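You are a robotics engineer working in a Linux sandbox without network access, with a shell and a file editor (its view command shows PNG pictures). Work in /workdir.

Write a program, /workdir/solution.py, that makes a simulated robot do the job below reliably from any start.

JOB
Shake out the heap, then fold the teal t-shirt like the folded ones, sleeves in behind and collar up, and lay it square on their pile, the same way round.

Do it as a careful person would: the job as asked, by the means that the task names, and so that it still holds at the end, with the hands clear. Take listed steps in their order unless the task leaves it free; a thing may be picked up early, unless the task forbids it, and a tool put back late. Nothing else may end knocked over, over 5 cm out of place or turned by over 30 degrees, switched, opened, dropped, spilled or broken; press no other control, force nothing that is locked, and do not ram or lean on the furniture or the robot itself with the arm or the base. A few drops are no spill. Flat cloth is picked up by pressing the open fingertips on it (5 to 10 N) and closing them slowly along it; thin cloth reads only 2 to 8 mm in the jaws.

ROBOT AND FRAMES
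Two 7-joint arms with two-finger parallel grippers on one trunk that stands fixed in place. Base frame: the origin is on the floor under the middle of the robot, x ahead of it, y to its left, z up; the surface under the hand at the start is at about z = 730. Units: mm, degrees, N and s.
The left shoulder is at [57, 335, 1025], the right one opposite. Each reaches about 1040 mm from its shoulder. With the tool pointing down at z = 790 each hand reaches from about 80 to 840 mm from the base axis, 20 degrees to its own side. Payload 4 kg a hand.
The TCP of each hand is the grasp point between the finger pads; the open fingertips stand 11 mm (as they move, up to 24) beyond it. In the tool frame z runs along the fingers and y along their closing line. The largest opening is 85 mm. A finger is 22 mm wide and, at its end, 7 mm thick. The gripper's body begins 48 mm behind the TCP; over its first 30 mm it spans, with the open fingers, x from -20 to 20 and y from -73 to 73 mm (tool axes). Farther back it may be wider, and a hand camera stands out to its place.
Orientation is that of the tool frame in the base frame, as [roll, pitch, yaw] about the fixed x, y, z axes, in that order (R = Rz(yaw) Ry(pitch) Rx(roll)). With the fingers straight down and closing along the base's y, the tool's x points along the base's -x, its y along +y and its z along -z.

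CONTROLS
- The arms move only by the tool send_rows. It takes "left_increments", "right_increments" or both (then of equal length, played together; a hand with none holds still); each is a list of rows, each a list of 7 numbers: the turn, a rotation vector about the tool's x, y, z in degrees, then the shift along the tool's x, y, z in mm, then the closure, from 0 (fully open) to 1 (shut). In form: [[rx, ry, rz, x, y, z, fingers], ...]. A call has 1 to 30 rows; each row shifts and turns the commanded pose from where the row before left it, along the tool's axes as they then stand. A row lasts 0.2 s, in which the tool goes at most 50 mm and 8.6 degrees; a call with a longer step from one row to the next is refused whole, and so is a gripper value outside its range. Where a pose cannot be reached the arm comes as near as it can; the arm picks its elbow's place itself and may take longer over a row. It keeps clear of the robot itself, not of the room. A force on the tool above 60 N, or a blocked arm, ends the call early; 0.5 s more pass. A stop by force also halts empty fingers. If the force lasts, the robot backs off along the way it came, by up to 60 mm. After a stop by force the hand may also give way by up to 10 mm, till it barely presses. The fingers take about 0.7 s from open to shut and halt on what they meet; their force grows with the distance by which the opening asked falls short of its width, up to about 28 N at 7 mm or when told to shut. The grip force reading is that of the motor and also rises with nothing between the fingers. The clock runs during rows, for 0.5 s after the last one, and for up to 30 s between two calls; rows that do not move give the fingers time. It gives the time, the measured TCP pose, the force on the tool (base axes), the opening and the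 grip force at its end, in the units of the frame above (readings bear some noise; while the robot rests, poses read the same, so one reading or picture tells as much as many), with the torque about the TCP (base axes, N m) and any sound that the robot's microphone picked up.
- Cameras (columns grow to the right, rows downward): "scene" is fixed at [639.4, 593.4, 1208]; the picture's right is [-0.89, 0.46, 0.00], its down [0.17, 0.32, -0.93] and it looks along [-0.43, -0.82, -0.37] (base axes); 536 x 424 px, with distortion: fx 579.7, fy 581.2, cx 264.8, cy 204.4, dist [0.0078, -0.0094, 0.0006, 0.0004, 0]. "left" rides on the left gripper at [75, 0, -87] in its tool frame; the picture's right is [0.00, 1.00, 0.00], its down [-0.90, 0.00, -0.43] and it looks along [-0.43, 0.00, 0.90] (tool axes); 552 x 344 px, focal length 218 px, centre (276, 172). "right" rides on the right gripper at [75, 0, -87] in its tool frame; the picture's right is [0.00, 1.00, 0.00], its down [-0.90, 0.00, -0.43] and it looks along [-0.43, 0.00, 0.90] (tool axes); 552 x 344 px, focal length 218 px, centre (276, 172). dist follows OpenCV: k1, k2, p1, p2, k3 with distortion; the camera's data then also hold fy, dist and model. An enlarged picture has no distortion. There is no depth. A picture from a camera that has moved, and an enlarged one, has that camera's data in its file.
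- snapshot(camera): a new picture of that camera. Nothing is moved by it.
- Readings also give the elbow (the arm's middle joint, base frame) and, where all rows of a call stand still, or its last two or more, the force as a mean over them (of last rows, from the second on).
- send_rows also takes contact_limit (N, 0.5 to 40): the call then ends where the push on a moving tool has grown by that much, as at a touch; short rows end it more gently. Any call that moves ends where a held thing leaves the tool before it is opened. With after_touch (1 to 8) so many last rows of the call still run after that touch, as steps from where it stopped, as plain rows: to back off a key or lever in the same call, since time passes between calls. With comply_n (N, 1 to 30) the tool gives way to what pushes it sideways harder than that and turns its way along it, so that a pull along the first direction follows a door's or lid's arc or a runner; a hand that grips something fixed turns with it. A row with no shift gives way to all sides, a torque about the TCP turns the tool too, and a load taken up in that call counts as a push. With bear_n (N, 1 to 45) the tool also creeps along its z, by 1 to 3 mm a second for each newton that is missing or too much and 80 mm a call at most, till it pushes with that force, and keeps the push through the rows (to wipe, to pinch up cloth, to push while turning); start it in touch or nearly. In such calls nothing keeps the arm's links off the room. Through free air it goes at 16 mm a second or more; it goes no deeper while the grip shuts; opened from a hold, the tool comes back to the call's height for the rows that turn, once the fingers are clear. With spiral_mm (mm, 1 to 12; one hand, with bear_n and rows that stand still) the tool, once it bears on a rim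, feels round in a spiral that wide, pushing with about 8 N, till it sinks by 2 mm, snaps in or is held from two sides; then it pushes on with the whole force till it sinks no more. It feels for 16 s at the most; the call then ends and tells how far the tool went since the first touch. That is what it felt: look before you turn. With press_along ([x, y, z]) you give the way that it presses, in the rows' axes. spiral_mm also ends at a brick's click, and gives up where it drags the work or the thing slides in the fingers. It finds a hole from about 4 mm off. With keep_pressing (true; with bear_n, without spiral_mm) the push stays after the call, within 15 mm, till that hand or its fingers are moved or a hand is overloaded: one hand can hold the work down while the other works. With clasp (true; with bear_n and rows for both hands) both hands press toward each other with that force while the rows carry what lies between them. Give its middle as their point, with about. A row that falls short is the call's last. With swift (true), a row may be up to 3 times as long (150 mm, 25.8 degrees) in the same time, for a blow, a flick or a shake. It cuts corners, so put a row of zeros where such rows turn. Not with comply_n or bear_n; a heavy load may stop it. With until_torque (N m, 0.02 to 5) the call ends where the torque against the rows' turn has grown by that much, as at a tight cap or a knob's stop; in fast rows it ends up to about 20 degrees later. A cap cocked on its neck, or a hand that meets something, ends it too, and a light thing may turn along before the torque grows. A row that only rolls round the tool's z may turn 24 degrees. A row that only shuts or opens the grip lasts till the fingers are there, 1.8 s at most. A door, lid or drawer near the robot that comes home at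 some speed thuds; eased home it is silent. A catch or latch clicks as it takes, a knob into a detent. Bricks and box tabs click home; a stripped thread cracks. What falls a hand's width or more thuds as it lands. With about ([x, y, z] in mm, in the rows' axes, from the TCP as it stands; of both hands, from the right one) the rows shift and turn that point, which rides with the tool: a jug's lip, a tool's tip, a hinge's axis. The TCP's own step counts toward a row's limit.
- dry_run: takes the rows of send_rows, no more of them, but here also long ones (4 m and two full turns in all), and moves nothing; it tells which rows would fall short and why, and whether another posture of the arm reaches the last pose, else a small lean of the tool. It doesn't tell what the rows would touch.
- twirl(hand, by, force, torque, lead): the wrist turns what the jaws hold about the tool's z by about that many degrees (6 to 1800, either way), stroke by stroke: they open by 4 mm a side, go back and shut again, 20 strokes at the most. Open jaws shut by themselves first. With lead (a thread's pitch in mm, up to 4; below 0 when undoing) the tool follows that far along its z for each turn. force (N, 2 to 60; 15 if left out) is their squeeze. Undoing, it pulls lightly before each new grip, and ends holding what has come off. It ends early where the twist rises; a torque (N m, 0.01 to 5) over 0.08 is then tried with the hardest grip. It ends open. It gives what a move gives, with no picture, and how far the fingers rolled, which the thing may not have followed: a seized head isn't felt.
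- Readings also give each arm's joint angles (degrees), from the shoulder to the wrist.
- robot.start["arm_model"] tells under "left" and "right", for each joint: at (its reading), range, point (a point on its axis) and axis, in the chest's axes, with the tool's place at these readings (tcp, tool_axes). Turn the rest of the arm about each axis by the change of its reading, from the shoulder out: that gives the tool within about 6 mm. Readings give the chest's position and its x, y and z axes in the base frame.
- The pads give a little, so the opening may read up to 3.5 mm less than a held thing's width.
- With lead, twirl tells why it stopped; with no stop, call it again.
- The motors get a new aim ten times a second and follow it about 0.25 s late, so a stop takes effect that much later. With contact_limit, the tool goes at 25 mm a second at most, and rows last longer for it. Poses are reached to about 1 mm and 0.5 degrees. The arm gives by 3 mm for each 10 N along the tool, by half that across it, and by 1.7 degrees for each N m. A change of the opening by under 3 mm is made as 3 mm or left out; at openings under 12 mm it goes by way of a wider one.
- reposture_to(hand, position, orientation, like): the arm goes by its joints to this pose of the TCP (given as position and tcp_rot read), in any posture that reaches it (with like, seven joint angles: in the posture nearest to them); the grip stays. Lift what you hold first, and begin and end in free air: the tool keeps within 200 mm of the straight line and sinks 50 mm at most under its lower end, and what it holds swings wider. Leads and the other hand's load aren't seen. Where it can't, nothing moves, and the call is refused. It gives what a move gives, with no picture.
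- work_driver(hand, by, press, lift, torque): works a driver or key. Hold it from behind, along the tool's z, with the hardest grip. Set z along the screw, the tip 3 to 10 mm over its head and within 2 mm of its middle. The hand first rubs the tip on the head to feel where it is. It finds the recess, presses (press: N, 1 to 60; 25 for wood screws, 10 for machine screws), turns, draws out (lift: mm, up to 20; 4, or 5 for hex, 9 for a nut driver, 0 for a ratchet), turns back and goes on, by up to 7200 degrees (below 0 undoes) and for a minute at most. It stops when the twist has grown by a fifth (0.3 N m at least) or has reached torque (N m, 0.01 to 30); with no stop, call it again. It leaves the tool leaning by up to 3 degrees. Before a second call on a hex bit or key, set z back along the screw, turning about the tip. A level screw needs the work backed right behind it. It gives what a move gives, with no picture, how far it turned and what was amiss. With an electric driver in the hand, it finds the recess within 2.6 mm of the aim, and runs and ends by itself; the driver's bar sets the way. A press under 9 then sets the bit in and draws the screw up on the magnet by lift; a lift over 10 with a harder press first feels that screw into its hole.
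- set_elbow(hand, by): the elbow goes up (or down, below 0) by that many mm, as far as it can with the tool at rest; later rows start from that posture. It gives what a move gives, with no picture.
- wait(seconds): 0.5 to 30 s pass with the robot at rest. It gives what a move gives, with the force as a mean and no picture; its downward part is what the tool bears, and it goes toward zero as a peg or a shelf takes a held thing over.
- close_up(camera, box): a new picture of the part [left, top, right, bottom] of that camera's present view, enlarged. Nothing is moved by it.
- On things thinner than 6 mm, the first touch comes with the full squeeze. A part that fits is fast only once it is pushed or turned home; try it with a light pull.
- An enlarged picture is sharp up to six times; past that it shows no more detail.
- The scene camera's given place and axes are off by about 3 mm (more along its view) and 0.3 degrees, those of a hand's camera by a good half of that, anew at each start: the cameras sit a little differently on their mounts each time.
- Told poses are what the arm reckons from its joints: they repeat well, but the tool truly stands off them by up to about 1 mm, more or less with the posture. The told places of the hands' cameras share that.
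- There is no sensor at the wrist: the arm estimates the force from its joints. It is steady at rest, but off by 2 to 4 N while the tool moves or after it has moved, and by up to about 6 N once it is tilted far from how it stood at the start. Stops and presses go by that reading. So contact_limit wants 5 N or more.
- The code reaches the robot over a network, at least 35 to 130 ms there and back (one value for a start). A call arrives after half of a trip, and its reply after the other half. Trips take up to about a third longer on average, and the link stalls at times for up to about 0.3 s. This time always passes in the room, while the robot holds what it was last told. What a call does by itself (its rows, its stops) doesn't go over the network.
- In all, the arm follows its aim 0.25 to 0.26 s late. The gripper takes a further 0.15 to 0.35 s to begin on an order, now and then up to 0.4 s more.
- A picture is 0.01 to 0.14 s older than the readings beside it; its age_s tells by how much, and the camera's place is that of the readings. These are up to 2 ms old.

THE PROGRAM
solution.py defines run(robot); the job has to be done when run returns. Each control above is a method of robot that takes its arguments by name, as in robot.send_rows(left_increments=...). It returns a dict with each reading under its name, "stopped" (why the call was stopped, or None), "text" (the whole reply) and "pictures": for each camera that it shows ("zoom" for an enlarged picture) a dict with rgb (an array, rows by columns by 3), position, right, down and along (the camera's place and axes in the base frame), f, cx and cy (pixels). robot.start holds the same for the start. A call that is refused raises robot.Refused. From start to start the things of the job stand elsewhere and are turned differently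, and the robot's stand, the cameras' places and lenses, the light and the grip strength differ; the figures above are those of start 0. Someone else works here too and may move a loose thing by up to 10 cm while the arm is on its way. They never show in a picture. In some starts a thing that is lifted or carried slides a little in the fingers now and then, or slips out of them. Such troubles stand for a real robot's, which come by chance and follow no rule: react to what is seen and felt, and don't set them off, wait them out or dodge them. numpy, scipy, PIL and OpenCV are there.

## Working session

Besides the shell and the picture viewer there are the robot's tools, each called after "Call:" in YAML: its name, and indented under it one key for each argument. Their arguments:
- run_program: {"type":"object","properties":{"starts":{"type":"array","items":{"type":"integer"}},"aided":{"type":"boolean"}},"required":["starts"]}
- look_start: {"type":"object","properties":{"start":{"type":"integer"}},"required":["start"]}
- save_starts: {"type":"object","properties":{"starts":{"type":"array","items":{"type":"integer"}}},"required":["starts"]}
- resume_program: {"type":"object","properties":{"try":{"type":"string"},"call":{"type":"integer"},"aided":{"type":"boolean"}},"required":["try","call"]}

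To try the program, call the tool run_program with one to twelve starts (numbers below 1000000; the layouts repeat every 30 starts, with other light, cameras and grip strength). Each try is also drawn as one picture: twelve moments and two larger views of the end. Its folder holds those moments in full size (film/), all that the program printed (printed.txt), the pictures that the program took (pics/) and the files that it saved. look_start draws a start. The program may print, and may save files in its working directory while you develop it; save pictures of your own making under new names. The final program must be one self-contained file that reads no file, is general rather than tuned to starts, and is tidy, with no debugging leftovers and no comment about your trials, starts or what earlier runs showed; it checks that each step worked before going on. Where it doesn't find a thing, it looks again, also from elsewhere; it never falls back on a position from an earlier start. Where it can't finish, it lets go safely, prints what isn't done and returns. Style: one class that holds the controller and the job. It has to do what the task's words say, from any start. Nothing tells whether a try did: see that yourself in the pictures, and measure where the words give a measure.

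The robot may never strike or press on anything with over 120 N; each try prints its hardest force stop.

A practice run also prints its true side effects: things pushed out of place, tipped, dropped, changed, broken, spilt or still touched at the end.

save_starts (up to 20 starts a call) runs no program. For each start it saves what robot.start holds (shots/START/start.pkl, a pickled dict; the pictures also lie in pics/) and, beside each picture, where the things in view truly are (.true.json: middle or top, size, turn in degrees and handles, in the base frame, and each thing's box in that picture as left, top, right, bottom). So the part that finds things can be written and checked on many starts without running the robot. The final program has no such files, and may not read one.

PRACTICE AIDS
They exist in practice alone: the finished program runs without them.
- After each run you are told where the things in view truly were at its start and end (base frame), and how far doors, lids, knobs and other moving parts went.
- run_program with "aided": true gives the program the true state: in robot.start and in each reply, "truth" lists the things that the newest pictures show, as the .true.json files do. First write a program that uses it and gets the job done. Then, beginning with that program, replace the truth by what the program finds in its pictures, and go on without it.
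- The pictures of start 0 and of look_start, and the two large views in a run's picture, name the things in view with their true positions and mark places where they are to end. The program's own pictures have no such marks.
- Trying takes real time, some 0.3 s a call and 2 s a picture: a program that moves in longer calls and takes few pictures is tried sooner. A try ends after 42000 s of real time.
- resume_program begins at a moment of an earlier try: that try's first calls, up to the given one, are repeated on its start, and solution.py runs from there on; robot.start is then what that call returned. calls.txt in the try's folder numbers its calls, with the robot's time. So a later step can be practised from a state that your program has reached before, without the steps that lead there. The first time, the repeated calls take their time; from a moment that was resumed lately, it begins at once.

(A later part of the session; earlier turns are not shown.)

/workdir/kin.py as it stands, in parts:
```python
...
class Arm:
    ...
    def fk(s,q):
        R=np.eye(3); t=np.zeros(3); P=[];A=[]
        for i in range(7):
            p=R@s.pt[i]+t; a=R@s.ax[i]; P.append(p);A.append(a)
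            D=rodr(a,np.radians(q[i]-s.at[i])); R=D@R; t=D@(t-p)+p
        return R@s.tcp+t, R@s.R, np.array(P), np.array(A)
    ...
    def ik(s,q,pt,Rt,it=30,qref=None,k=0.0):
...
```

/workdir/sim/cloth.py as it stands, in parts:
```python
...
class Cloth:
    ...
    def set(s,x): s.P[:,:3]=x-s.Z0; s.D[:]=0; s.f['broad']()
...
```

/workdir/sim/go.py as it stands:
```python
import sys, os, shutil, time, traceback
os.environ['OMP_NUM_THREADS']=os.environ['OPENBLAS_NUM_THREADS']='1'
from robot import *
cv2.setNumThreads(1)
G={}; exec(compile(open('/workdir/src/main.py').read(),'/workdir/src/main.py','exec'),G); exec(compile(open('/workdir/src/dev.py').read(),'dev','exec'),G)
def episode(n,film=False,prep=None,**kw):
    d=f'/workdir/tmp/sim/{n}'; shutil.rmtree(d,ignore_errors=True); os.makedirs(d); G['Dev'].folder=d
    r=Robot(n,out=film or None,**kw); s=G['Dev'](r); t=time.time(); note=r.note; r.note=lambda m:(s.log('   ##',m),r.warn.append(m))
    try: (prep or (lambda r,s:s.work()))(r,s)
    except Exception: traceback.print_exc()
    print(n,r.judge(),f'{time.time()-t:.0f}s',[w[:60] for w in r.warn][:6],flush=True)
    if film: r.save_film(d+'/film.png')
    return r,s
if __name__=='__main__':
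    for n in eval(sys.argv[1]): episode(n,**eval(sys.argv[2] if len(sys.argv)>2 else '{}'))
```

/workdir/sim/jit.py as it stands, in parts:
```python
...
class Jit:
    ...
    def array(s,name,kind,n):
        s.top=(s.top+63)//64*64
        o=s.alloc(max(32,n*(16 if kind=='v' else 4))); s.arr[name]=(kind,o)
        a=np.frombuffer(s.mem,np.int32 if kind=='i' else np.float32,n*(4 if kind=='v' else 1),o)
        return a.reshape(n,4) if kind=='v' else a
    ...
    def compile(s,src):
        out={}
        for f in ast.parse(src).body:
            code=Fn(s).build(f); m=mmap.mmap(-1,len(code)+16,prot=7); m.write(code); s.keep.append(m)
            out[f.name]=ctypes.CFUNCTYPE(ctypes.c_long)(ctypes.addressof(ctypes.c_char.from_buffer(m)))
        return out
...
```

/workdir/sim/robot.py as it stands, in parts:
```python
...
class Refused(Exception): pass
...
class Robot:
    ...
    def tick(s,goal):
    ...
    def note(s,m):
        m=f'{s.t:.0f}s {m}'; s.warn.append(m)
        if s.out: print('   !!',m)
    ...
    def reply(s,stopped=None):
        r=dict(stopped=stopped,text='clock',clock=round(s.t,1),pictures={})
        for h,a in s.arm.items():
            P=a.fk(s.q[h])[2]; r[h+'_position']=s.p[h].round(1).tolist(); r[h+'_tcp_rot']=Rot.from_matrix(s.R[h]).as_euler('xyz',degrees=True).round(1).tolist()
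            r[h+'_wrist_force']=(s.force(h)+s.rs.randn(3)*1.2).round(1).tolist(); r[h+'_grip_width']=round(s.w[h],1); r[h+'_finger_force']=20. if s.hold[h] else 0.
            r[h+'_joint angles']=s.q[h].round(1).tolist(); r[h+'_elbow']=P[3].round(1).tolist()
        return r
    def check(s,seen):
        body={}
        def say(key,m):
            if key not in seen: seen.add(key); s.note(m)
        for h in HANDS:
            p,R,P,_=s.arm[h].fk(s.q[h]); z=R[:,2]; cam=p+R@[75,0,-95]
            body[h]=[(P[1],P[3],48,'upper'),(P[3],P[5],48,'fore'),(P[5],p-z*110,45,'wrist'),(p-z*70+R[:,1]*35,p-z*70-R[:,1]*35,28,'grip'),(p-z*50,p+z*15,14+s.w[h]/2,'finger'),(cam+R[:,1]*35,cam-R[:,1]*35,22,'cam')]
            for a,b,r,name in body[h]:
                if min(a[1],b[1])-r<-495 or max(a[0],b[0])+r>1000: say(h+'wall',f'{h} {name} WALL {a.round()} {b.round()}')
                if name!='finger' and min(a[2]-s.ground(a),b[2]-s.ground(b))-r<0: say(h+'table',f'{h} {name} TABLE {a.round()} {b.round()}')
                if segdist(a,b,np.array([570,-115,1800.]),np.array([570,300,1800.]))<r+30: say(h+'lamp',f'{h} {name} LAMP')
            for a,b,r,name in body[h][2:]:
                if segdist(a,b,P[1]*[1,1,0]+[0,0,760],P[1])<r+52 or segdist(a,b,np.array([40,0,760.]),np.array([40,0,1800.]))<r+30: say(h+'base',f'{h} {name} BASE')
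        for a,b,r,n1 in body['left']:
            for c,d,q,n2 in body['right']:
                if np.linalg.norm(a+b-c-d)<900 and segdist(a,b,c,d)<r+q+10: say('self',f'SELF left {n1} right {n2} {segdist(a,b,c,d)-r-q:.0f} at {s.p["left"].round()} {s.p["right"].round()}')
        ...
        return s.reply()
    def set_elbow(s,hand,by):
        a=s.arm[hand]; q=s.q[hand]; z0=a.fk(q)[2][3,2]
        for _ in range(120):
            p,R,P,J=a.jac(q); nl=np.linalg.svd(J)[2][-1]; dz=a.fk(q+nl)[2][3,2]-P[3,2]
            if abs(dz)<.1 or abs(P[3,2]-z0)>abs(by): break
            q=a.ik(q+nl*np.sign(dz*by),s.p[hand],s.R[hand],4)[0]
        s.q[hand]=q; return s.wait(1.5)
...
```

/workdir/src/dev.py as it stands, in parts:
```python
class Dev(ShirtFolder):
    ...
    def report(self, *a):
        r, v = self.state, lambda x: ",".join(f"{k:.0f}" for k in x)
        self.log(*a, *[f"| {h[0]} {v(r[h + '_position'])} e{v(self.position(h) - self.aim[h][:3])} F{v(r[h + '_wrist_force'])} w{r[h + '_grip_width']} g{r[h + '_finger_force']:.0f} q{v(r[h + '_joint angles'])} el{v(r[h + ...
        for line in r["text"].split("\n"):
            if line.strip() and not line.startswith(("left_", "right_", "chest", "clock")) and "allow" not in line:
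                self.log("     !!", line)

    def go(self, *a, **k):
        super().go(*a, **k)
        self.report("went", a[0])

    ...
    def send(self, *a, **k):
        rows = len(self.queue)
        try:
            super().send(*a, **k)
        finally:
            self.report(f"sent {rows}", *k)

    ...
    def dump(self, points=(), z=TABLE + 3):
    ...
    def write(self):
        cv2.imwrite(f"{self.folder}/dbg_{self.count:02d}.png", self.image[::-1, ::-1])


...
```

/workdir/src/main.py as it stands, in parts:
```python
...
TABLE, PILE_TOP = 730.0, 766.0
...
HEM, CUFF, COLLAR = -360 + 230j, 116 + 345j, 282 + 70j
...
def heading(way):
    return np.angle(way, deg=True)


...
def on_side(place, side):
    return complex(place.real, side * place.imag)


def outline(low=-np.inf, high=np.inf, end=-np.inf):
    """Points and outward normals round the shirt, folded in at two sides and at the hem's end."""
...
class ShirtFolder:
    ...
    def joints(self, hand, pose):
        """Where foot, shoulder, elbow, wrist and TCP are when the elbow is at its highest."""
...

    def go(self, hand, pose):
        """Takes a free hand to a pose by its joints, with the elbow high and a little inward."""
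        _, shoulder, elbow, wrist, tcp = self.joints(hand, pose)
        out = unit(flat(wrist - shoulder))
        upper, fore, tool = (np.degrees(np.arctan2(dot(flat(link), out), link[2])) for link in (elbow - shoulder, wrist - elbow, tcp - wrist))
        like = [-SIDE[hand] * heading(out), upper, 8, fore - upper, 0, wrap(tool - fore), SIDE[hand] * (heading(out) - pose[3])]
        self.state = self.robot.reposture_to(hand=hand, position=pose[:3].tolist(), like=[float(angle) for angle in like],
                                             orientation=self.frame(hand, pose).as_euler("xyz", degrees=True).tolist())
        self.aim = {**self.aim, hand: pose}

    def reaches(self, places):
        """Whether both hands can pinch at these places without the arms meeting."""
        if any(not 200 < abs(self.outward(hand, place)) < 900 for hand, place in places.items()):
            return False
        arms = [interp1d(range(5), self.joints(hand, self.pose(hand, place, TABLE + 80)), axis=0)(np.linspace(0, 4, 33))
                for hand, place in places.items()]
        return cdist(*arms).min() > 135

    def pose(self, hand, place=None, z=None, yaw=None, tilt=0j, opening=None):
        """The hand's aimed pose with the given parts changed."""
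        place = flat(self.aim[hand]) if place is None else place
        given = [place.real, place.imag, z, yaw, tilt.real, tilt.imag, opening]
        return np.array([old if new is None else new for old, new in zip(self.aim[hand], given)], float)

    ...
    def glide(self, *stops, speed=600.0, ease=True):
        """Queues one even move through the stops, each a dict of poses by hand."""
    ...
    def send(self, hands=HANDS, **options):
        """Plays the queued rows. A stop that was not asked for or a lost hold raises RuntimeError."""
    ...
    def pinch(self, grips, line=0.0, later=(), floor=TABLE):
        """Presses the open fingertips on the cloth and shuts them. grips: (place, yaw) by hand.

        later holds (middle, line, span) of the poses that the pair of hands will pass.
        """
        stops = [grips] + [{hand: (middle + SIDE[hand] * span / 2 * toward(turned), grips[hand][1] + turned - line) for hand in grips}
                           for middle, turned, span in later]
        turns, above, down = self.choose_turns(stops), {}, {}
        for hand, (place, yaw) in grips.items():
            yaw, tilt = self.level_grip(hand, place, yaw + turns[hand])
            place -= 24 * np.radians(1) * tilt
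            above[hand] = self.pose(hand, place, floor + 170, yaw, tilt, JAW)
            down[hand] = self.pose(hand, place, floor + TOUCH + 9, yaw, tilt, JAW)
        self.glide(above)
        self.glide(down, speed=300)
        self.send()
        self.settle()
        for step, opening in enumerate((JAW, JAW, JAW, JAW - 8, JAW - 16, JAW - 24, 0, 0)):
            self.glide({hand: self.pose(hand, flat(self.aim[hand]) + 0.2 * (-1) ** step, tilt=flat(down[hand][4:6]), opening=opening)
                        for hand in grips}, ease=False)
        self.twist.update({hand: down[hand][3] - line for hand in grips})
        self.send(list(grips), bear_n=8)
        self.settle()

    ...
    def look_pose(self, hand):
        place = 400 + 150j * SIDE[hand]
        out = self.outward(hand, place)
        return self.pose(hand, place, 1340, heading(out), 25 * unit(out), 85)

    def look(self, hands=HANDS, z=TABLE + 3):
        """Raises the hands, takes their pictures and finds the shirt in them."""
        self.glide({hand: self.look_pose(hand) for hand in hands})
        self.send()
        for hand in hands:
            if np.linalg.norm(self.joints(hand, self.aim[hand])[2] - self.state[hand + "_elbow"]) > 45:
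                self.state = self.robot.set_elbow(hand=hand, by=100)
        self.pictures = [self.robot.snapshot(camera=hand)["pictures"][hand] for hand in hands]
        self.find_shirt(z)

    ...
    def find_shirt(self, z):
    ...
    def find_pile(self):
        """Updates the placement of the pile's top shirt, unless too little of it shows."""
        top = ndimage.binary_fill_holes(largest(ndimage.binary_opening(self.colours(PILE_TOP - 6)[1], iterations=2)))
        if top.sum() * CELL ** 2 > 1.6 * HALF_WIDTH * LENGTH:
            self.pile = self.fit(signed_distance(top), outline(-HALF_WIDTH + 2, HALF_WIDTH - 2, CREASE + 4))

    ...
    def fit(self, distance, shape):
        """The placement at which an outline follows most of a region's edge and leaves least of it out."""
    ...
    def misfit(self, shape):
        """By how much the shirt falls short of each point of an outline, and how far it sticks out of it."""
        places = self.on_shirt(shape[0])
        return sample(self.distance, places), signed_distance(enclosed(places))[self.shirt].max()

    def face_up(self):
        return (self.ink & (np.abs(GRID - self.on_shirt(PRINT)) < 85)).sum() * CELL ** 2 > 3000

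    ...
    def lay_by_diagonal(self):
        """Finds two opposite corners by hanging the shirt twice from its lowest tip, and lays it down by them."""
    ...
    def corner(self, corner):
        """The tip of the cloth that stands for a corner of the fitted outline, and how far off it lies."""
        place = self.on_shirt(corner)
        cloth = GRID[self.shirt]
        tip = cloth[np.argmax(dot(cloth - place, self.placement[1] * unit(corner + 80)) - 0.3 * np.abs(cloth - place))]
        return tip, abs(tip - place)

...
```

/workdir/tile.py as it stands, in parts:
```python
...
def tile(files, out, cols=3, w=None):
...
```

```bash
cd /workdir; sed -n 1,60p sim/cloth.py | cut -c1-220; ls tmp | head -80
```

```text
import numpy as np, cv2
from scipy.spatial import Delaunay
from jit import Jit
# flat pattern: u sideways, v toward the collar, origin on the axis at armpit height
HALF=[(0,-360),(230,-360),(230,0),(279,-7),(345,116),(174,222),(136,250),(84,268),(70,282),(40,264),(0,258)]
def outline(half=HALF):
    h=np.array(half,float); return np.vstack([h,h[-2:0:-1]*[-1,1]])
def mesh(d=20,half=HALF):
    o=outline(half); pts=[]
    for a,b in zip(o,np.roll(o,-1,0)):
        n=max(1,round(np.linalg.norm(b-a)/d)); pts+=[a+(b-a)*k/n for k in range(n)]
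    nb=len(pts); c=o.astype('f4'); rs=np.random.RandomState(1)
    for r,v in enumerate(np.arange(-400,320,d*.866)):
        for u in np.arange(-400+r%2*d/2,400,d):
            if cv2.pointPolygonTest(c,(u,v),True)>d*.55: pts.append(np.array([u,v])+rs.randn(2)*1.5)
    P=np.array(pts)
    for it in range(3):
        T=Delaunay(P).simplices; T=T[[cv2.pointPolygonTest(c,tuple(P[t].mean(0)),True)>1 for t in T]]
        if it<2:
            S=np.zeros_like(P); N=np.zeros(len(P))
            for i in range(3):
                for k in (1,2): np.add.at(S,T[:,i],P[T[:,(i+k)%3]]); np.add.at(N,T[:,i],1)
            P[nb:]+=0.4*((S/N[:,None])[nb:]-P[nb:])
    a,b=P[T[:,1]]-P[T[:,0]],P[T[:,2]]-P[T[:,0]]; f=a[:,0]*b[:,1]-a[:,1]*b[:,0]<0; T[f]=T[f][:,::-1]
    return P,T,nb
def spread(items,n):
    rs=np.random.RandomState(0); left=list(rs.permutation(len(items))); out=[]
    while left:
        used=np.zeros(n,bool); rest=[]
        for k in left:
            if used[items[k]].any(): rest.append(k)
            else: used[items[k]]=True; out.append(k)
        left=rest
    return np.array(out)
SOLVE='''
        k=c<<2
        a=CI[k]; b=CI[k+1]; e=CI[k+2]; f=CI[k+3]; w=CW[c]; n=CN[c]
        r=P[a]*X(w)+P[b]*Y(w)+P[e]*Z(w)+P[f]*W(w)
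        pen=W(n)-dot(r,n)
        if pen>0:
            n=n*vec(1,1,1,0)
            t=r-(Q[a]*X(w)+Q[b]*Y(w)+Q[e]*Z(w)+Q[f]*W(w))
            vn=dot(t,n); t=t-n*vn
            pen=min(pen,max(min(pen*0.06,0.12)-vn,0.0))
            d=n*pen-t*min(0.8,G[3]*pen/sqrt(dot(t,t)+1e-14))
            w=CM[c]
            P[a]+=d*X(w); P[b]+=d*Y(w); P[e]+=d*Z(w); P[f]+=d*W(w)
'''
ADD='''
            k=nc<<2
            CI[k]=a; CI[k+1]=b; CI[k+2]=e; CI[k+3]=f; CW[nc]=w; CN[nc]=vec(X(n),Y(n),Z(n),h)
            m=w*vec(IM[a],IM[b],IM[e],IM[f]); q=m*w
            CM[nc]=m/(X(q)+Y(q)+Z(q)+W(q)+0.05)
            if nc<39000: nc+=1
'''
def grid(n,C):
    return f'''
    for i in range(4097): GS[i]=0
    for i in range({n}):
        p={C}[i]*CELL
a.png
b.png
col.py
cov.py
e5.py
f0.png
f1.png
g0.png
g1.png
k.py
m_left.png
m_right.png
m_scene.png
mock
mont.py
o0
o1
sim
t.png
t2.png
```

```bash
cd /workdir; cat runs/006_start0/pics/063_left.json | head -40 | tr -d '\n ' | cut -c1-600; echo; cat > tmp/real.py <<'EOF'
import sys, json, glob, os, pickle, numpy as np, cv2
G={}; exec(compile(open('/workdir/src/main.py').read(),'/workdir/src/main.py','exec'),G); exec(compile(open('/workdir/src/dev.py').read(),'dev','exec'),G)
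globals().update({k:v for k,v in G.items() if not k.startswith('__')})
def load(f):
    j=json.load(open(f[:-4]+'.json')); d={k:np.array(j[k],float) for k in('position','right','down','along')}
    d.update(f=j.get('f',j.get('fx')),cx=j['cx'],cy=j['cy'],rgb=cv2.imread(f)[:,:,::-1].copy()); return d
class R: 
    start=pickle.load(open('/workdir/shots/0/start.pkl','rb'))
def dev(files,folder='/workdir/tmp/real',count=0):
    os.makedirs(folder,exist_ok=True); G['Dev'].folder=folder; s=G['Dev'](R); s.pictures=[load(f) for f in files]; s.count=count; s.find_shirt(TABLE+3); s.dump(); return s
EOF
for d in runs/006_start*; do echo $d $(ls $d/pics | grep png | tail -6); done
```

```text
{"position":[508.1,137.0,1441.2],"right":[-0.3994,-0.9168,-0.0001],"down":[-0.9168,0.3994,0.0099],"along":[-0.009,0.0041,-1.0],"f":217.5,"cx":276.0,"cy":172.0,"age_s":0.024}

runs/006_start0 048_left.png 058_scene.png 063_left.png 064_right.png 065_zoom.png 066_zoom.png
runs/006_start1 047_left.png 056_scene.png 061_left.png 062_right.png 063_zoom.png 064_zoom.png
runs/006_start10 046_left.png 056_scene.png 061_left.png 062_right.png 063_zoom.png 064_zoom.png
runs/006_start12 048_left.png 057_scene.png 062_left.png 063_right.png 064_zoom.png 065_zoom.png
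runs/006_start15 046_left.png 056_scene.png 062_left.png 063_right.png 064_zoom.png 065_zoom.png
runs/006_start19 033_left.png 043_scene.png 049_left.png 050_right.png 051_zoom.png 052_zoom.png
runs/006_start2 047_left.png 057_scene.png 062_left.png 063_right.png 064_zoom.png 065_zoom.png
runs/006_start22 049_left.png 059_scene.png 064_left.png 065_right.png 066_zoom.png 067_zoom.png
runs/006_start3 047_left.png 057_scene.png 063_left.png 064_right.png 065_zoom.png 066_zoom.png
runs/006_start5 047_left.png 057_scene.png 062_left.png 063_right.png 064_zoom.png 065_zoom.png
runs/006_start6 047_left.png 057_scene.png 062_left.png 063_right.png 064_zoom.png 065_zoom.png
runs/006_start9 048_left.png 058_scene.png 063_left.png 064_right.png 065_zoom.png 066_zoom.png
```

```bash
cd /workdir; cat > tmp/r1.py <<'EOF'
exec(open('/workdir/tmp/real.py').read())
import time
for k,d in enumerate(sorted(glob.glob('/workdir/runs/006_start*'))):
    fs=[sorted(glob.glob(d+f'/pics/*_{h}.png'))[-1] for h in('left','right')]
    s=dev(fs,count=k); t=time.time(); s.placement=s.fit(s.distance,outline()); g,b=s.misfit(outline())
    print(d[-8:],np.round(s.placement[0]),round(heading(s.placement[1])),(abs(g)<12).mean().round(2),round(b),s.face_up(),round(time.time()-t,1),[int(s.corner(on_side(c,sd))[1]) for c in(HEM,CUFF) for sd in(1,-1)])
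EOF
python3 tmp/r1.py; cat tile.py; python3 tile.py tmp/a.png 3 620 tmp/real/dbg_*.png
```

```text
6_start0 (243+12j) 54 0.4 38 True 0.2 [396, 4, 210, 19]
6_start1 (798-141j) -84 0.21 74 False 0.2 [356, 73, 488, 116]
_start10 (145-58j) 139 0.35 16 False 0.2 [3, 28, 427, 46]
_start12 (270-152j) -123 0.29 32 False 0.2 [112, 28, 46, 291]
_start15 (299+8j) 44 0.47 72 False 0.2 [371, 45, 130, 1]
_start19 (734-132j) -95 0.21 14 False 0.2 [347, 86, 372, 152]
6_start2 (196-134j) -134 0.22 85 False 0.2 [77, 85, 129, 389]
_start22 (248-19j) 29 0.34 163 False 0.2 [443, 201, 98, 2]
6_start3 (312-22j) 44 0.19 7 False 0.2 [297, 1, 105, 163]
6_start5 (288-102j) -50 0.46 20 True 0.2 [15, 457, 23, 107]
6_start6 (208+58j) 128 0.25 67 False 0.2 [56, 129, 388, 95]
6_start9 (394+74j) 89 0.22 5 False 0.2 [315, 24, 457, 176]
import sys, cv2, numpy as np, os
def tile(files, out, cols=3, w=None):
    ims=[]
    for f in files:
        im=cv2.imread(f) if isinstance(f,str) else f
        if w: im=cv2.resize(im,(w,int(im.shape[0]*w/im.shape[1])),interpolation=cv2.INTER_AREA if w<im.shape[1] else cv2.INTER_CUBIC)
        im=im.copy()
        if isinstance(f,str): cv2.putText(im,'/'.join(f.split('/')[-3::2]),(4,14),0,0.45,(0,255,255),1)
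        ims.append(im)
    H=max(i.shape[0] for i in ims); W=max(i.shape[1] for i in ims)
    rows=(len(ims)+cols-1)//cols
    o=np.zeros((rows*H,cols*W,3),np.uint8)
    for k,im in enumerate(ims):
        o[k//cols*H:k//cols*H+im.shape[0],k%cols*W:k%cols*W+im.shape[1]]=im
    cv2.imwrite(out,o)
if __name__=='__main__':
    tile(sys.argv[4:],sys.argv[1],int(sys.argv[2]),int(sys.argv[3]) or None)
```

View /workdir/tmp/a.png

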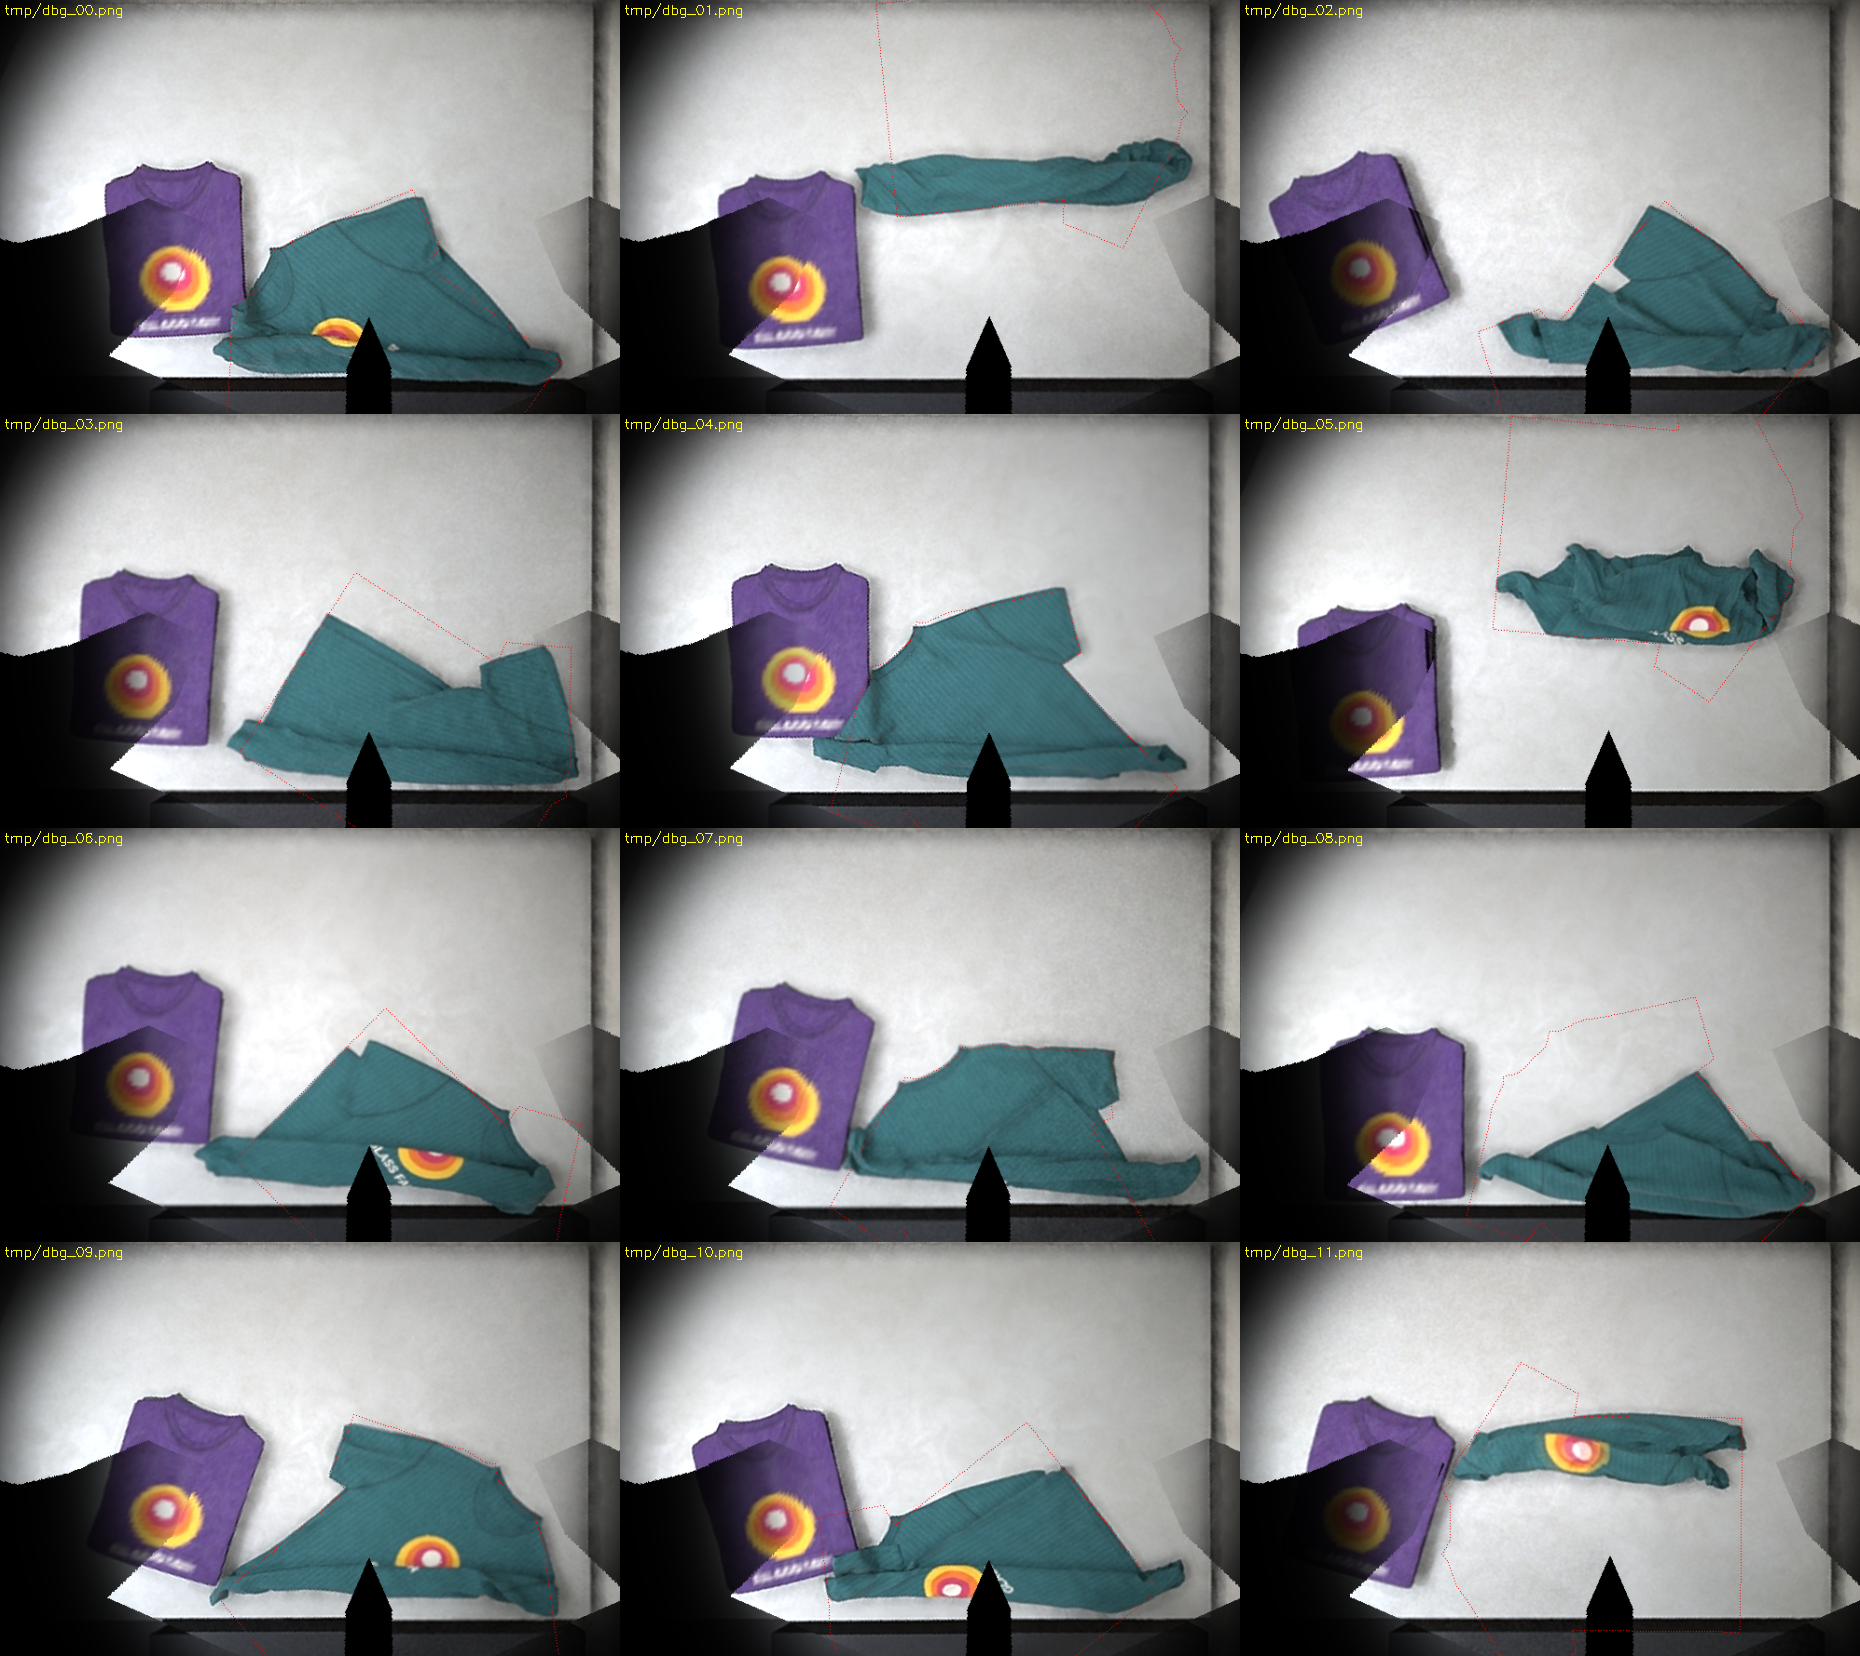

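```bash
cd /workdir; python3 - <<'EOF'
import re
p='sim/robot.py'; t=open(p).read()
t=t.replace("    def set_elbow(s,hand,by):","""    def reposture_to(s,hand,position,orientation,like):
        a=s.arm[hand]; R=Rot.from_euler('xyz',orientation,degrees=True).as_matrix(); q0=s.q[hand]
        q1,e,er,P=a.ik(np.clip(like,*a.rng.T),np.array(position,float),R,60)
        if e>2 or er>1: s.note(f'{hand} REPOSTURE refused {np.round(position)} {np.round(like)}'); raise Refused('no posture')
        keep=s.warn; note=s.note; got=[]; s.note=got.append; s.q[hand]=q1; s.check(set()); s.note=note
        if any('SELF' in m or 'BASE' in m for m in got): s.q[hand]=q0; s.note('REPOSTURE refused '+got[0]); raise Refused('it found no way there; nothing moved')
        s.calls+=1; seen={'self'}
        for u in np.linspace(0,1,12):
            s.q[hand]=q0+(q1-q0)*u; s.p[hand],s.R[hand]=a.fk(s.q[hand])[:2]; s.check(seen)
            for _ in range(4): s.tick({})
        s.t+=5; return s.reply()
    def set_elbow(s,hand,by):""")
t=t.replace("if min(a[1],b[1])-r<-495","if min(a[1],b[1])-r<-490")
open(p,'w').write(t)
p='src/main.py'; t=open(p).read()
t=t.replace("""        self.glide({hand: self.look_pose(hand) for hand in hands})
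        self.send()
        for hand in hands:
            if np.linalg.norm(self.joints(hand, self.aim[hand])[2] - self.state[hand + "_elbow"]) > 45:
                self.state = self.robot.set_elbow(hand=hand, by=100)
""","""        self.go({hand: self.look_pose(hand) for hand in hands})
""")
t=t.replace('''    def go(self, hand, pose):
        """Takes a free hand''','''    def go(self, poses):
        """Takes free hands to poses, each as soon as the other arm leaves it room."""
        self.send()
        waiting = [hand for hand, pose in poses.items() if np.abs(pose - self.aim[hand])[:6].max() > 1]
        waiting.sort(key=lambda hand: -self.clearance({**self.aim, hand: poses[hand]}))
        for hand in waiting:
            try:
                self.reposture(hand, poses[hand])
            except self.robot.Refused:
                self.glide({hand: poses[hand]})
                self.send()

    def reposture(self, hand, pose):
        """Takes a free hand''')
t=t.replace('''        self.aim = {**self.aim, hand: pose}

    def reaches''','''        self.aim = {**self.aim, hand: np.r_[pose[:6], self.aim[hand][6]]}

    def clearance(self, poses):
        """The least distance between the middle lines of the two arms."""
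        return cdist(*(interp1d(range(5), self.joints(hand, pose), axis=0)(np.linspace(0, 4, 33)) for hand, pose in poses.items())).min()

    def reaches''')
t=t.replace('''        arms = [interp1d(range(5), self.joints(hand, self.pose(hand, place, TABLE + 80)), axis=0)(np.linspace(0, 4, 33))
                for hand, place in places.items()]
        return cdist(*arms).min() > 135
''','''        return self.clearance({hand: self.pose(hand, place, TABLE + 80) for hand, place in places.items()}) > 135
''')
t=t.replace("""        self.glide(above)
        self.glide(down, speed=300)""","""        self.go(above)
        self.glide(down, speed=300)""")
open(p,'w').write(t)
p='src/dev.py'; t=open(p).read()
t=t.replace("""    def go(self, *a, **k):
        super().go(*a, **k)""","""    def reposture(self, *a, **k):
        super().reposture(*a, **k)""")
t=t.replace("""        finally:
            self.report(f"sent""","""        finally:
            if rows: self.report(f"sent""")
open(p,'w').write(t)
EOF
cd sim; cat > one.py <<'EOF'
from go import *
def prep(r,s):
    s.look(); s.find_pile(); s.lay_by_diagonal(); s.look(); s.placement=s.fit(s.distance,s.G['outline']()); s.misfit(s.G['outline']())
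G['Dev'].G=G
for n in eval(sys.argv[1]): episode(n,film=True,prep=prep)
EOF
(python3 one.py "[0]" > ../tmp/o0 2>&1 &) ; python3 one.py "[1]"; sleep 3; cat ../tmp/o0; cut -c1-250 ../tmp/sim/0/log.txt
```

```text
      (right took uv [(-280, 120), (200, -320)] )
      (right took uv [(-240, -320), (240, 160), (240, 200), (280, 120), (280, 160)] )
      (left took uv [(-280, 120), (-280, 160), (-240, 120), (-240, 160), (-200, 120), (-200, 160)] )
1 {'ok': False, 'edges': [-38.0, 165.0, -618.0, -393.0], 'neck': [-125.0, -494.0], 'up': -0.58, 'top': 0.68, 'wob': 21, 'zmax': 782, 't': 78, 'awake': 31, 'calls': 19} 20s []
[    0 c   6.0] went left | l 400,150,1340 e0,0,0 F-0,2,-0 w85.0 g0 q32,-1,4,57,-0,99,1 el1,3,-0 | r 482,-253,1061 e0,0,0 F0,2,2 w85.0 g0 q-29,28,-62,83,24,84,147 el43,-117,-27
[    0 c  11.9] went right | l 400,150,1340 e0,0,0 F1,0,-1 w85.0 g0 q32,-1,4,57,-0,99,1 el1,3,-0 | r 400,-150,1340 e0,0,0 F2,2,-1 w85.0 g0 q32,-1,4,57,-0,99,1 el1,-3,-0
[    1 c  11.9] >> lay_by_diagonal 
[    1 c  11.9] >> pinch ({'right': ((328-8j), (11))},)
[    1 c  18.1] went right | l 400,150,1340 e0,0,0 F0,1,1 w85.0 g0 q32,-1,4,57,-0,99,1 el1,3,-0 | r 328,-8,900 e0,0,0 F1,0,1 w85.0 g0 q53,24,4,105,-2,51,-36 el-2,3,2
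[    1 c  19.6] sent 4 | l 400,150,1340 e0,0,0 F3,0,2 w85.0 g0 q32,-1,4,57,-0,99,1 el1,3,-0 | r 328,-8,764 e0,0,0 F-1,2,2 w40.0 g0 q52,40,3,112,-4,29,-35 el-0,4,2
[    3 c  21.8] sent 8 bear_n | l 400,150,1340 e0,0,0 F1,0,1 w85.0 g0 q32,-1,4,57,-0,99,1 el1,3,-0 | r 328,-8,759 e0,0,-5 F0,-2,9 w7.0 g20 q52,40,3,112,-4,29,-35 el-0,4,2
[    3 c  21.8] >> hang_and_trail (840,)
[   12 c  28.0] sent 28 | l 400,150,1340 e0,0,0 F0,-0,1 w85.0 g0 q32,-1,4,57,-0,99,1 el1,3,-0 | r 300,-380,840 e-0,0,0 F2,-2,-1 w7.0 g20 q2,15,17,140,-10,26,13 el5,23,-1
[   13 c  28.0] >> pinch ({'right': ((428-134j), (49))},)
[   15 c  30.2] sent 7 | l 400,150,1340 e0,0,0 F-0,1,-1 w85.0 g0 q32,-1,4,57,-0,99,1 el1,3,-0 | r 300,-380,977 e0,0,0 F0,-2,-0 w40.0 g0 q9,-4,20,124,2,60,-1 el-2,-10,-1
[   16 c  36.2] went right | l 400,150,1340 e0,0,0 F1,-1,1 w85.0 g0 q32,-1,4,57,-0,99,1 el1,3,-0 | r 428,-134,900 e0,0,0 F-1,-2,-1 w40.0 g0 q31,24,4,105,-2,51,24 el-1,4,1
[   17 c  37.6] sent 4 | l 400,150,1340 e0,0,0 F-0,-0,-1 w85.0 g0 q32,-1,4,57,-0,99,1 el1,3,-0 | r 428,-134,764 e0,0,0 F1,-2,-1 w40.0 g0 q30,39,3,112,-4,28,25 el1,5,1
[   19 c  39.8] sent 8 bear_n | l 400,150,1340 e0,0,0 F-1,-1,-3 w85.0 g0 q32,-1,4,57,-0,99,1 el1,3,-0 | r 428,-134,757 e0,0,-7 F-0,0,10 w5.5 g20 q30,39,3,112,-4,28,25 el1,5,1
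[   19 c  39.8] >> hang_and_trail (980,)
```

```bash
cd /workdir; sleep 5; cat tmp/o0; python3 tile.py tmp/a.png 4 450 tmp/sim/0/dbg*.png tmp/sim/1/dbg*.png; python3 -c "
import cv2,numpy as np
a=cv2.imread('tmp/a.png'); b=cv2.imread('tmp/sim/1/film.png'); b=cv2.resize(b,None,fx=1800/b.shape[1],fy=1800/b.shape[1]); cv2.imwrite('tmp/a.png',np.vstack([a,b]))"
```

```text
(no output)
```

View /workdir/tmp/a.png

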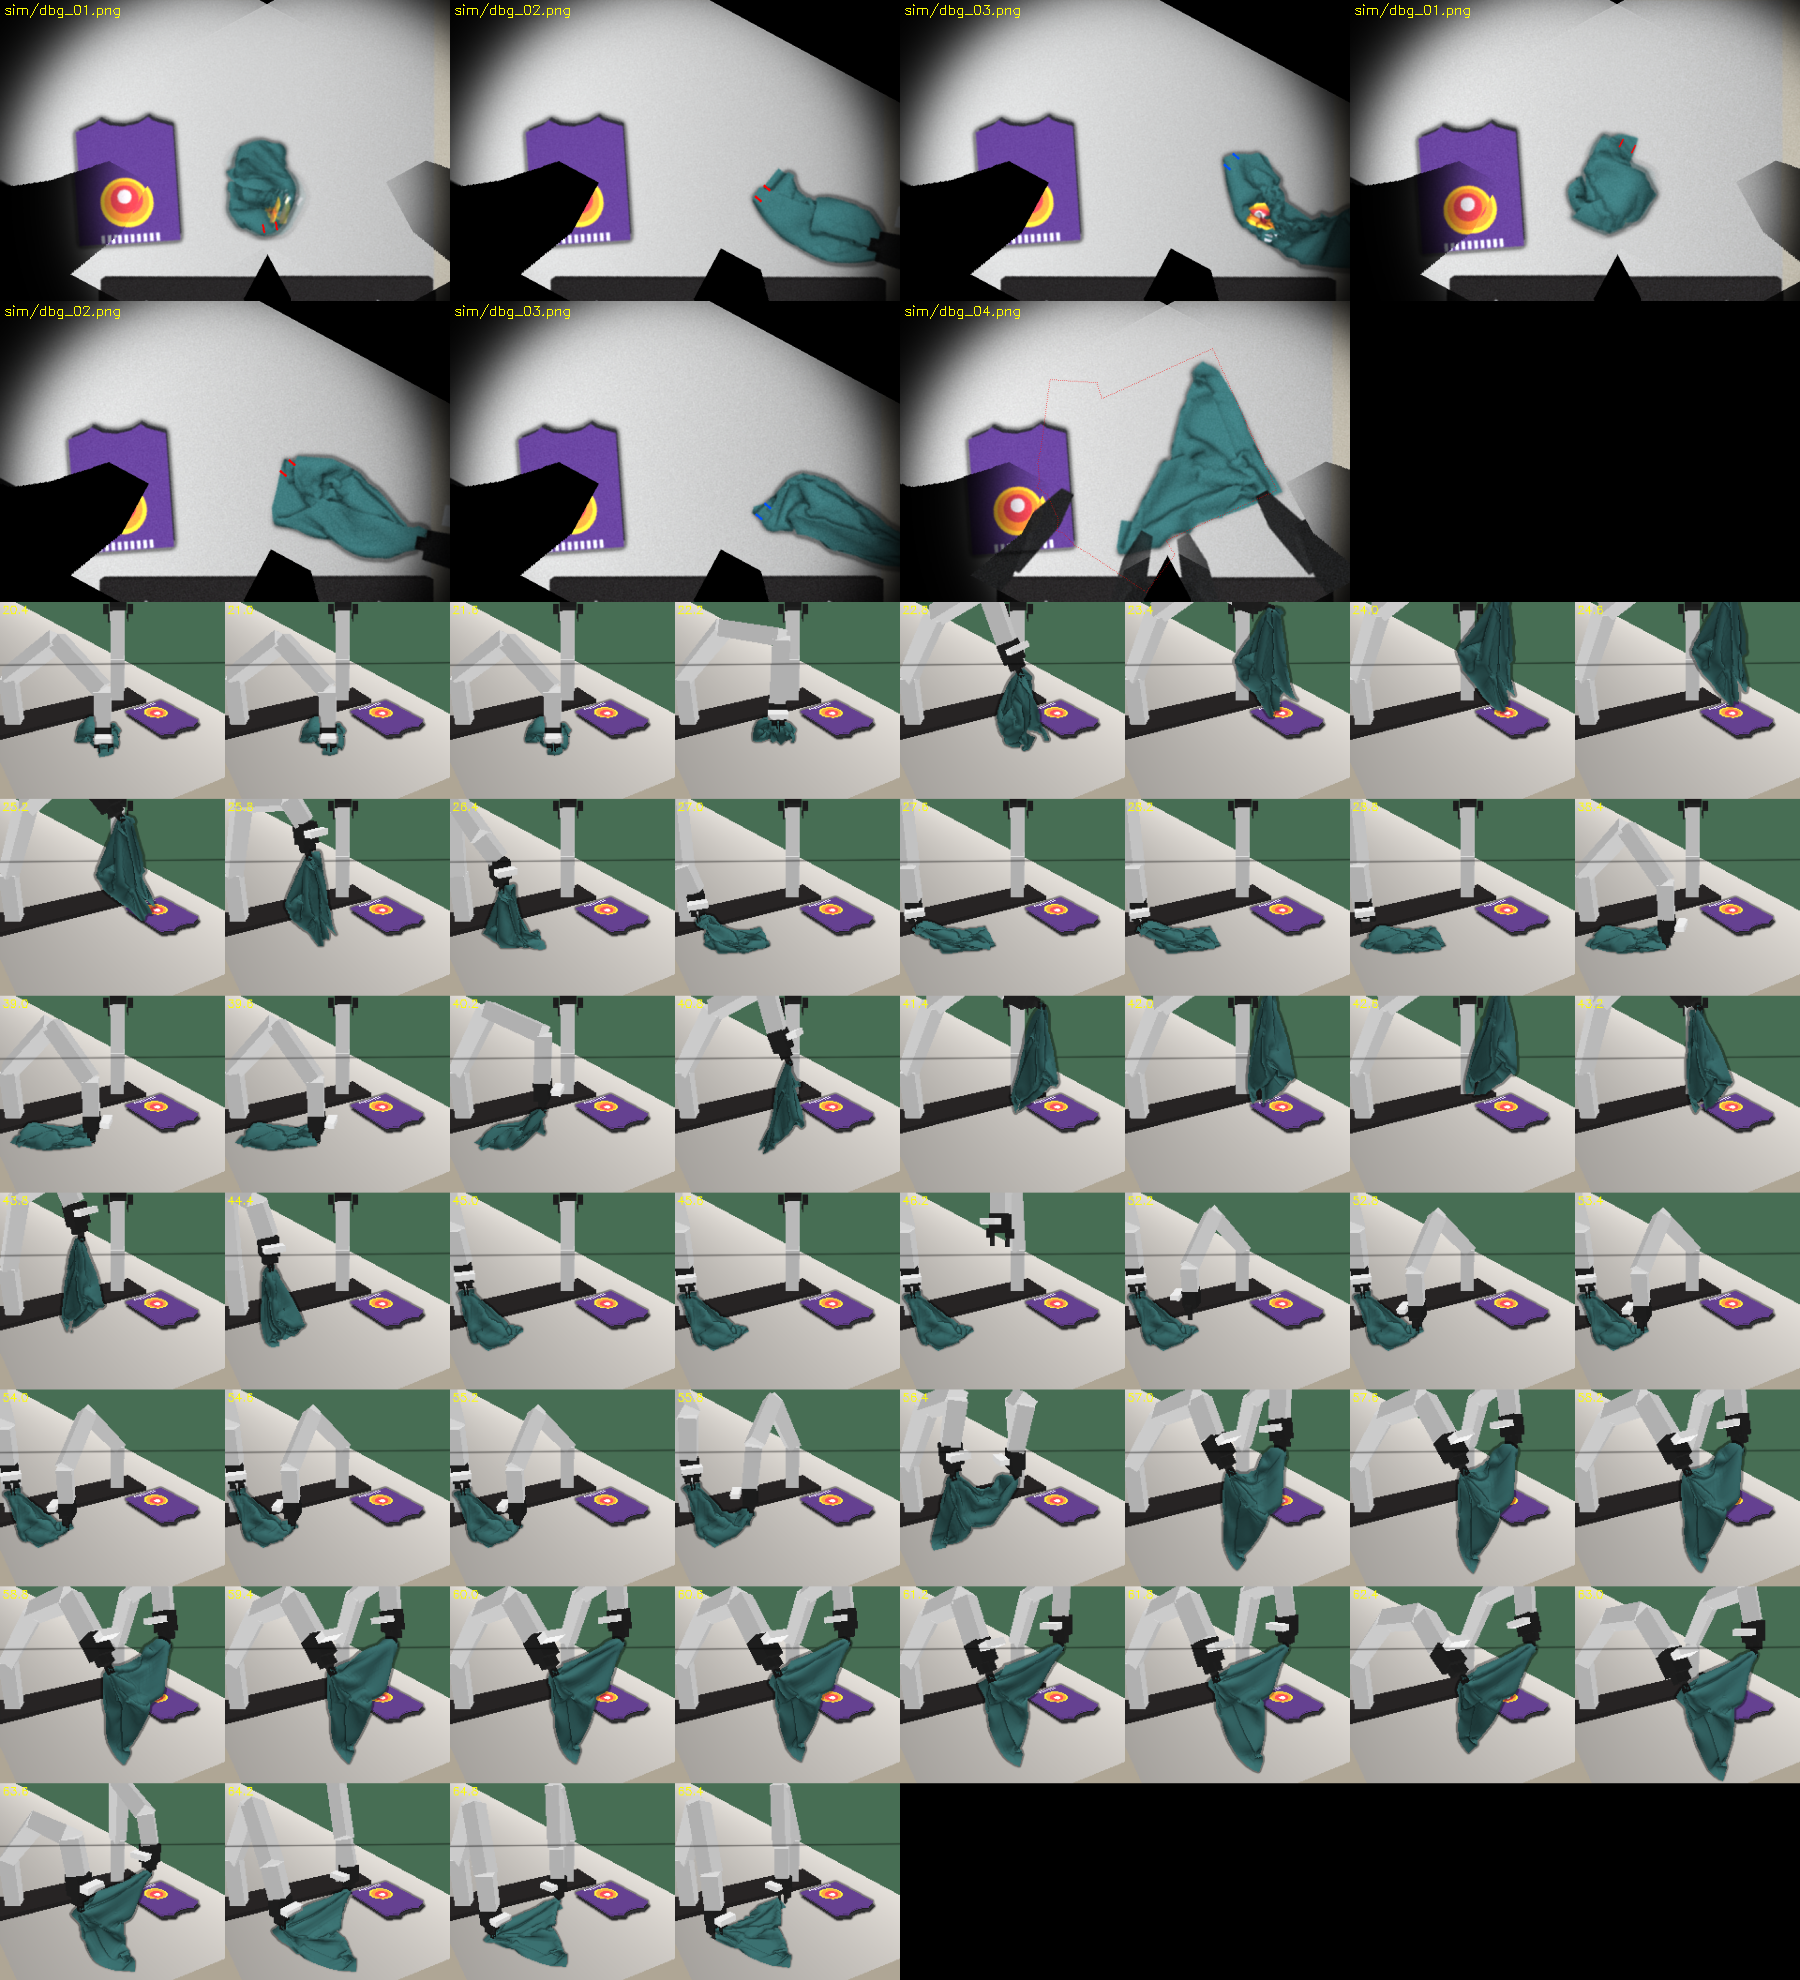

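```bash
cd /workdir; cat tmp/o0; python3 - <<'EOF'
import cv2,numpy as np,glob
from tile import tile
fs=[]
for n in (0,1,2,3,5,6,9,10,12,15,19,22):
    f=sorted(glob.glob(f'runs/006_start{n}/dbg_*laid.png'))
    fs+= (f+f[-1:])[:3]
print(cv2.imread(fs[0]).shape)
tile(fs,'tmp/a.png',6,320)
EOF
grep -n "def hang\|def lay\|def trail\|def tip" -A22 runs/006_start0/solution.py | sed -n 1,110p | cut -c1-200
```

```text
(450, 650, 3)
```

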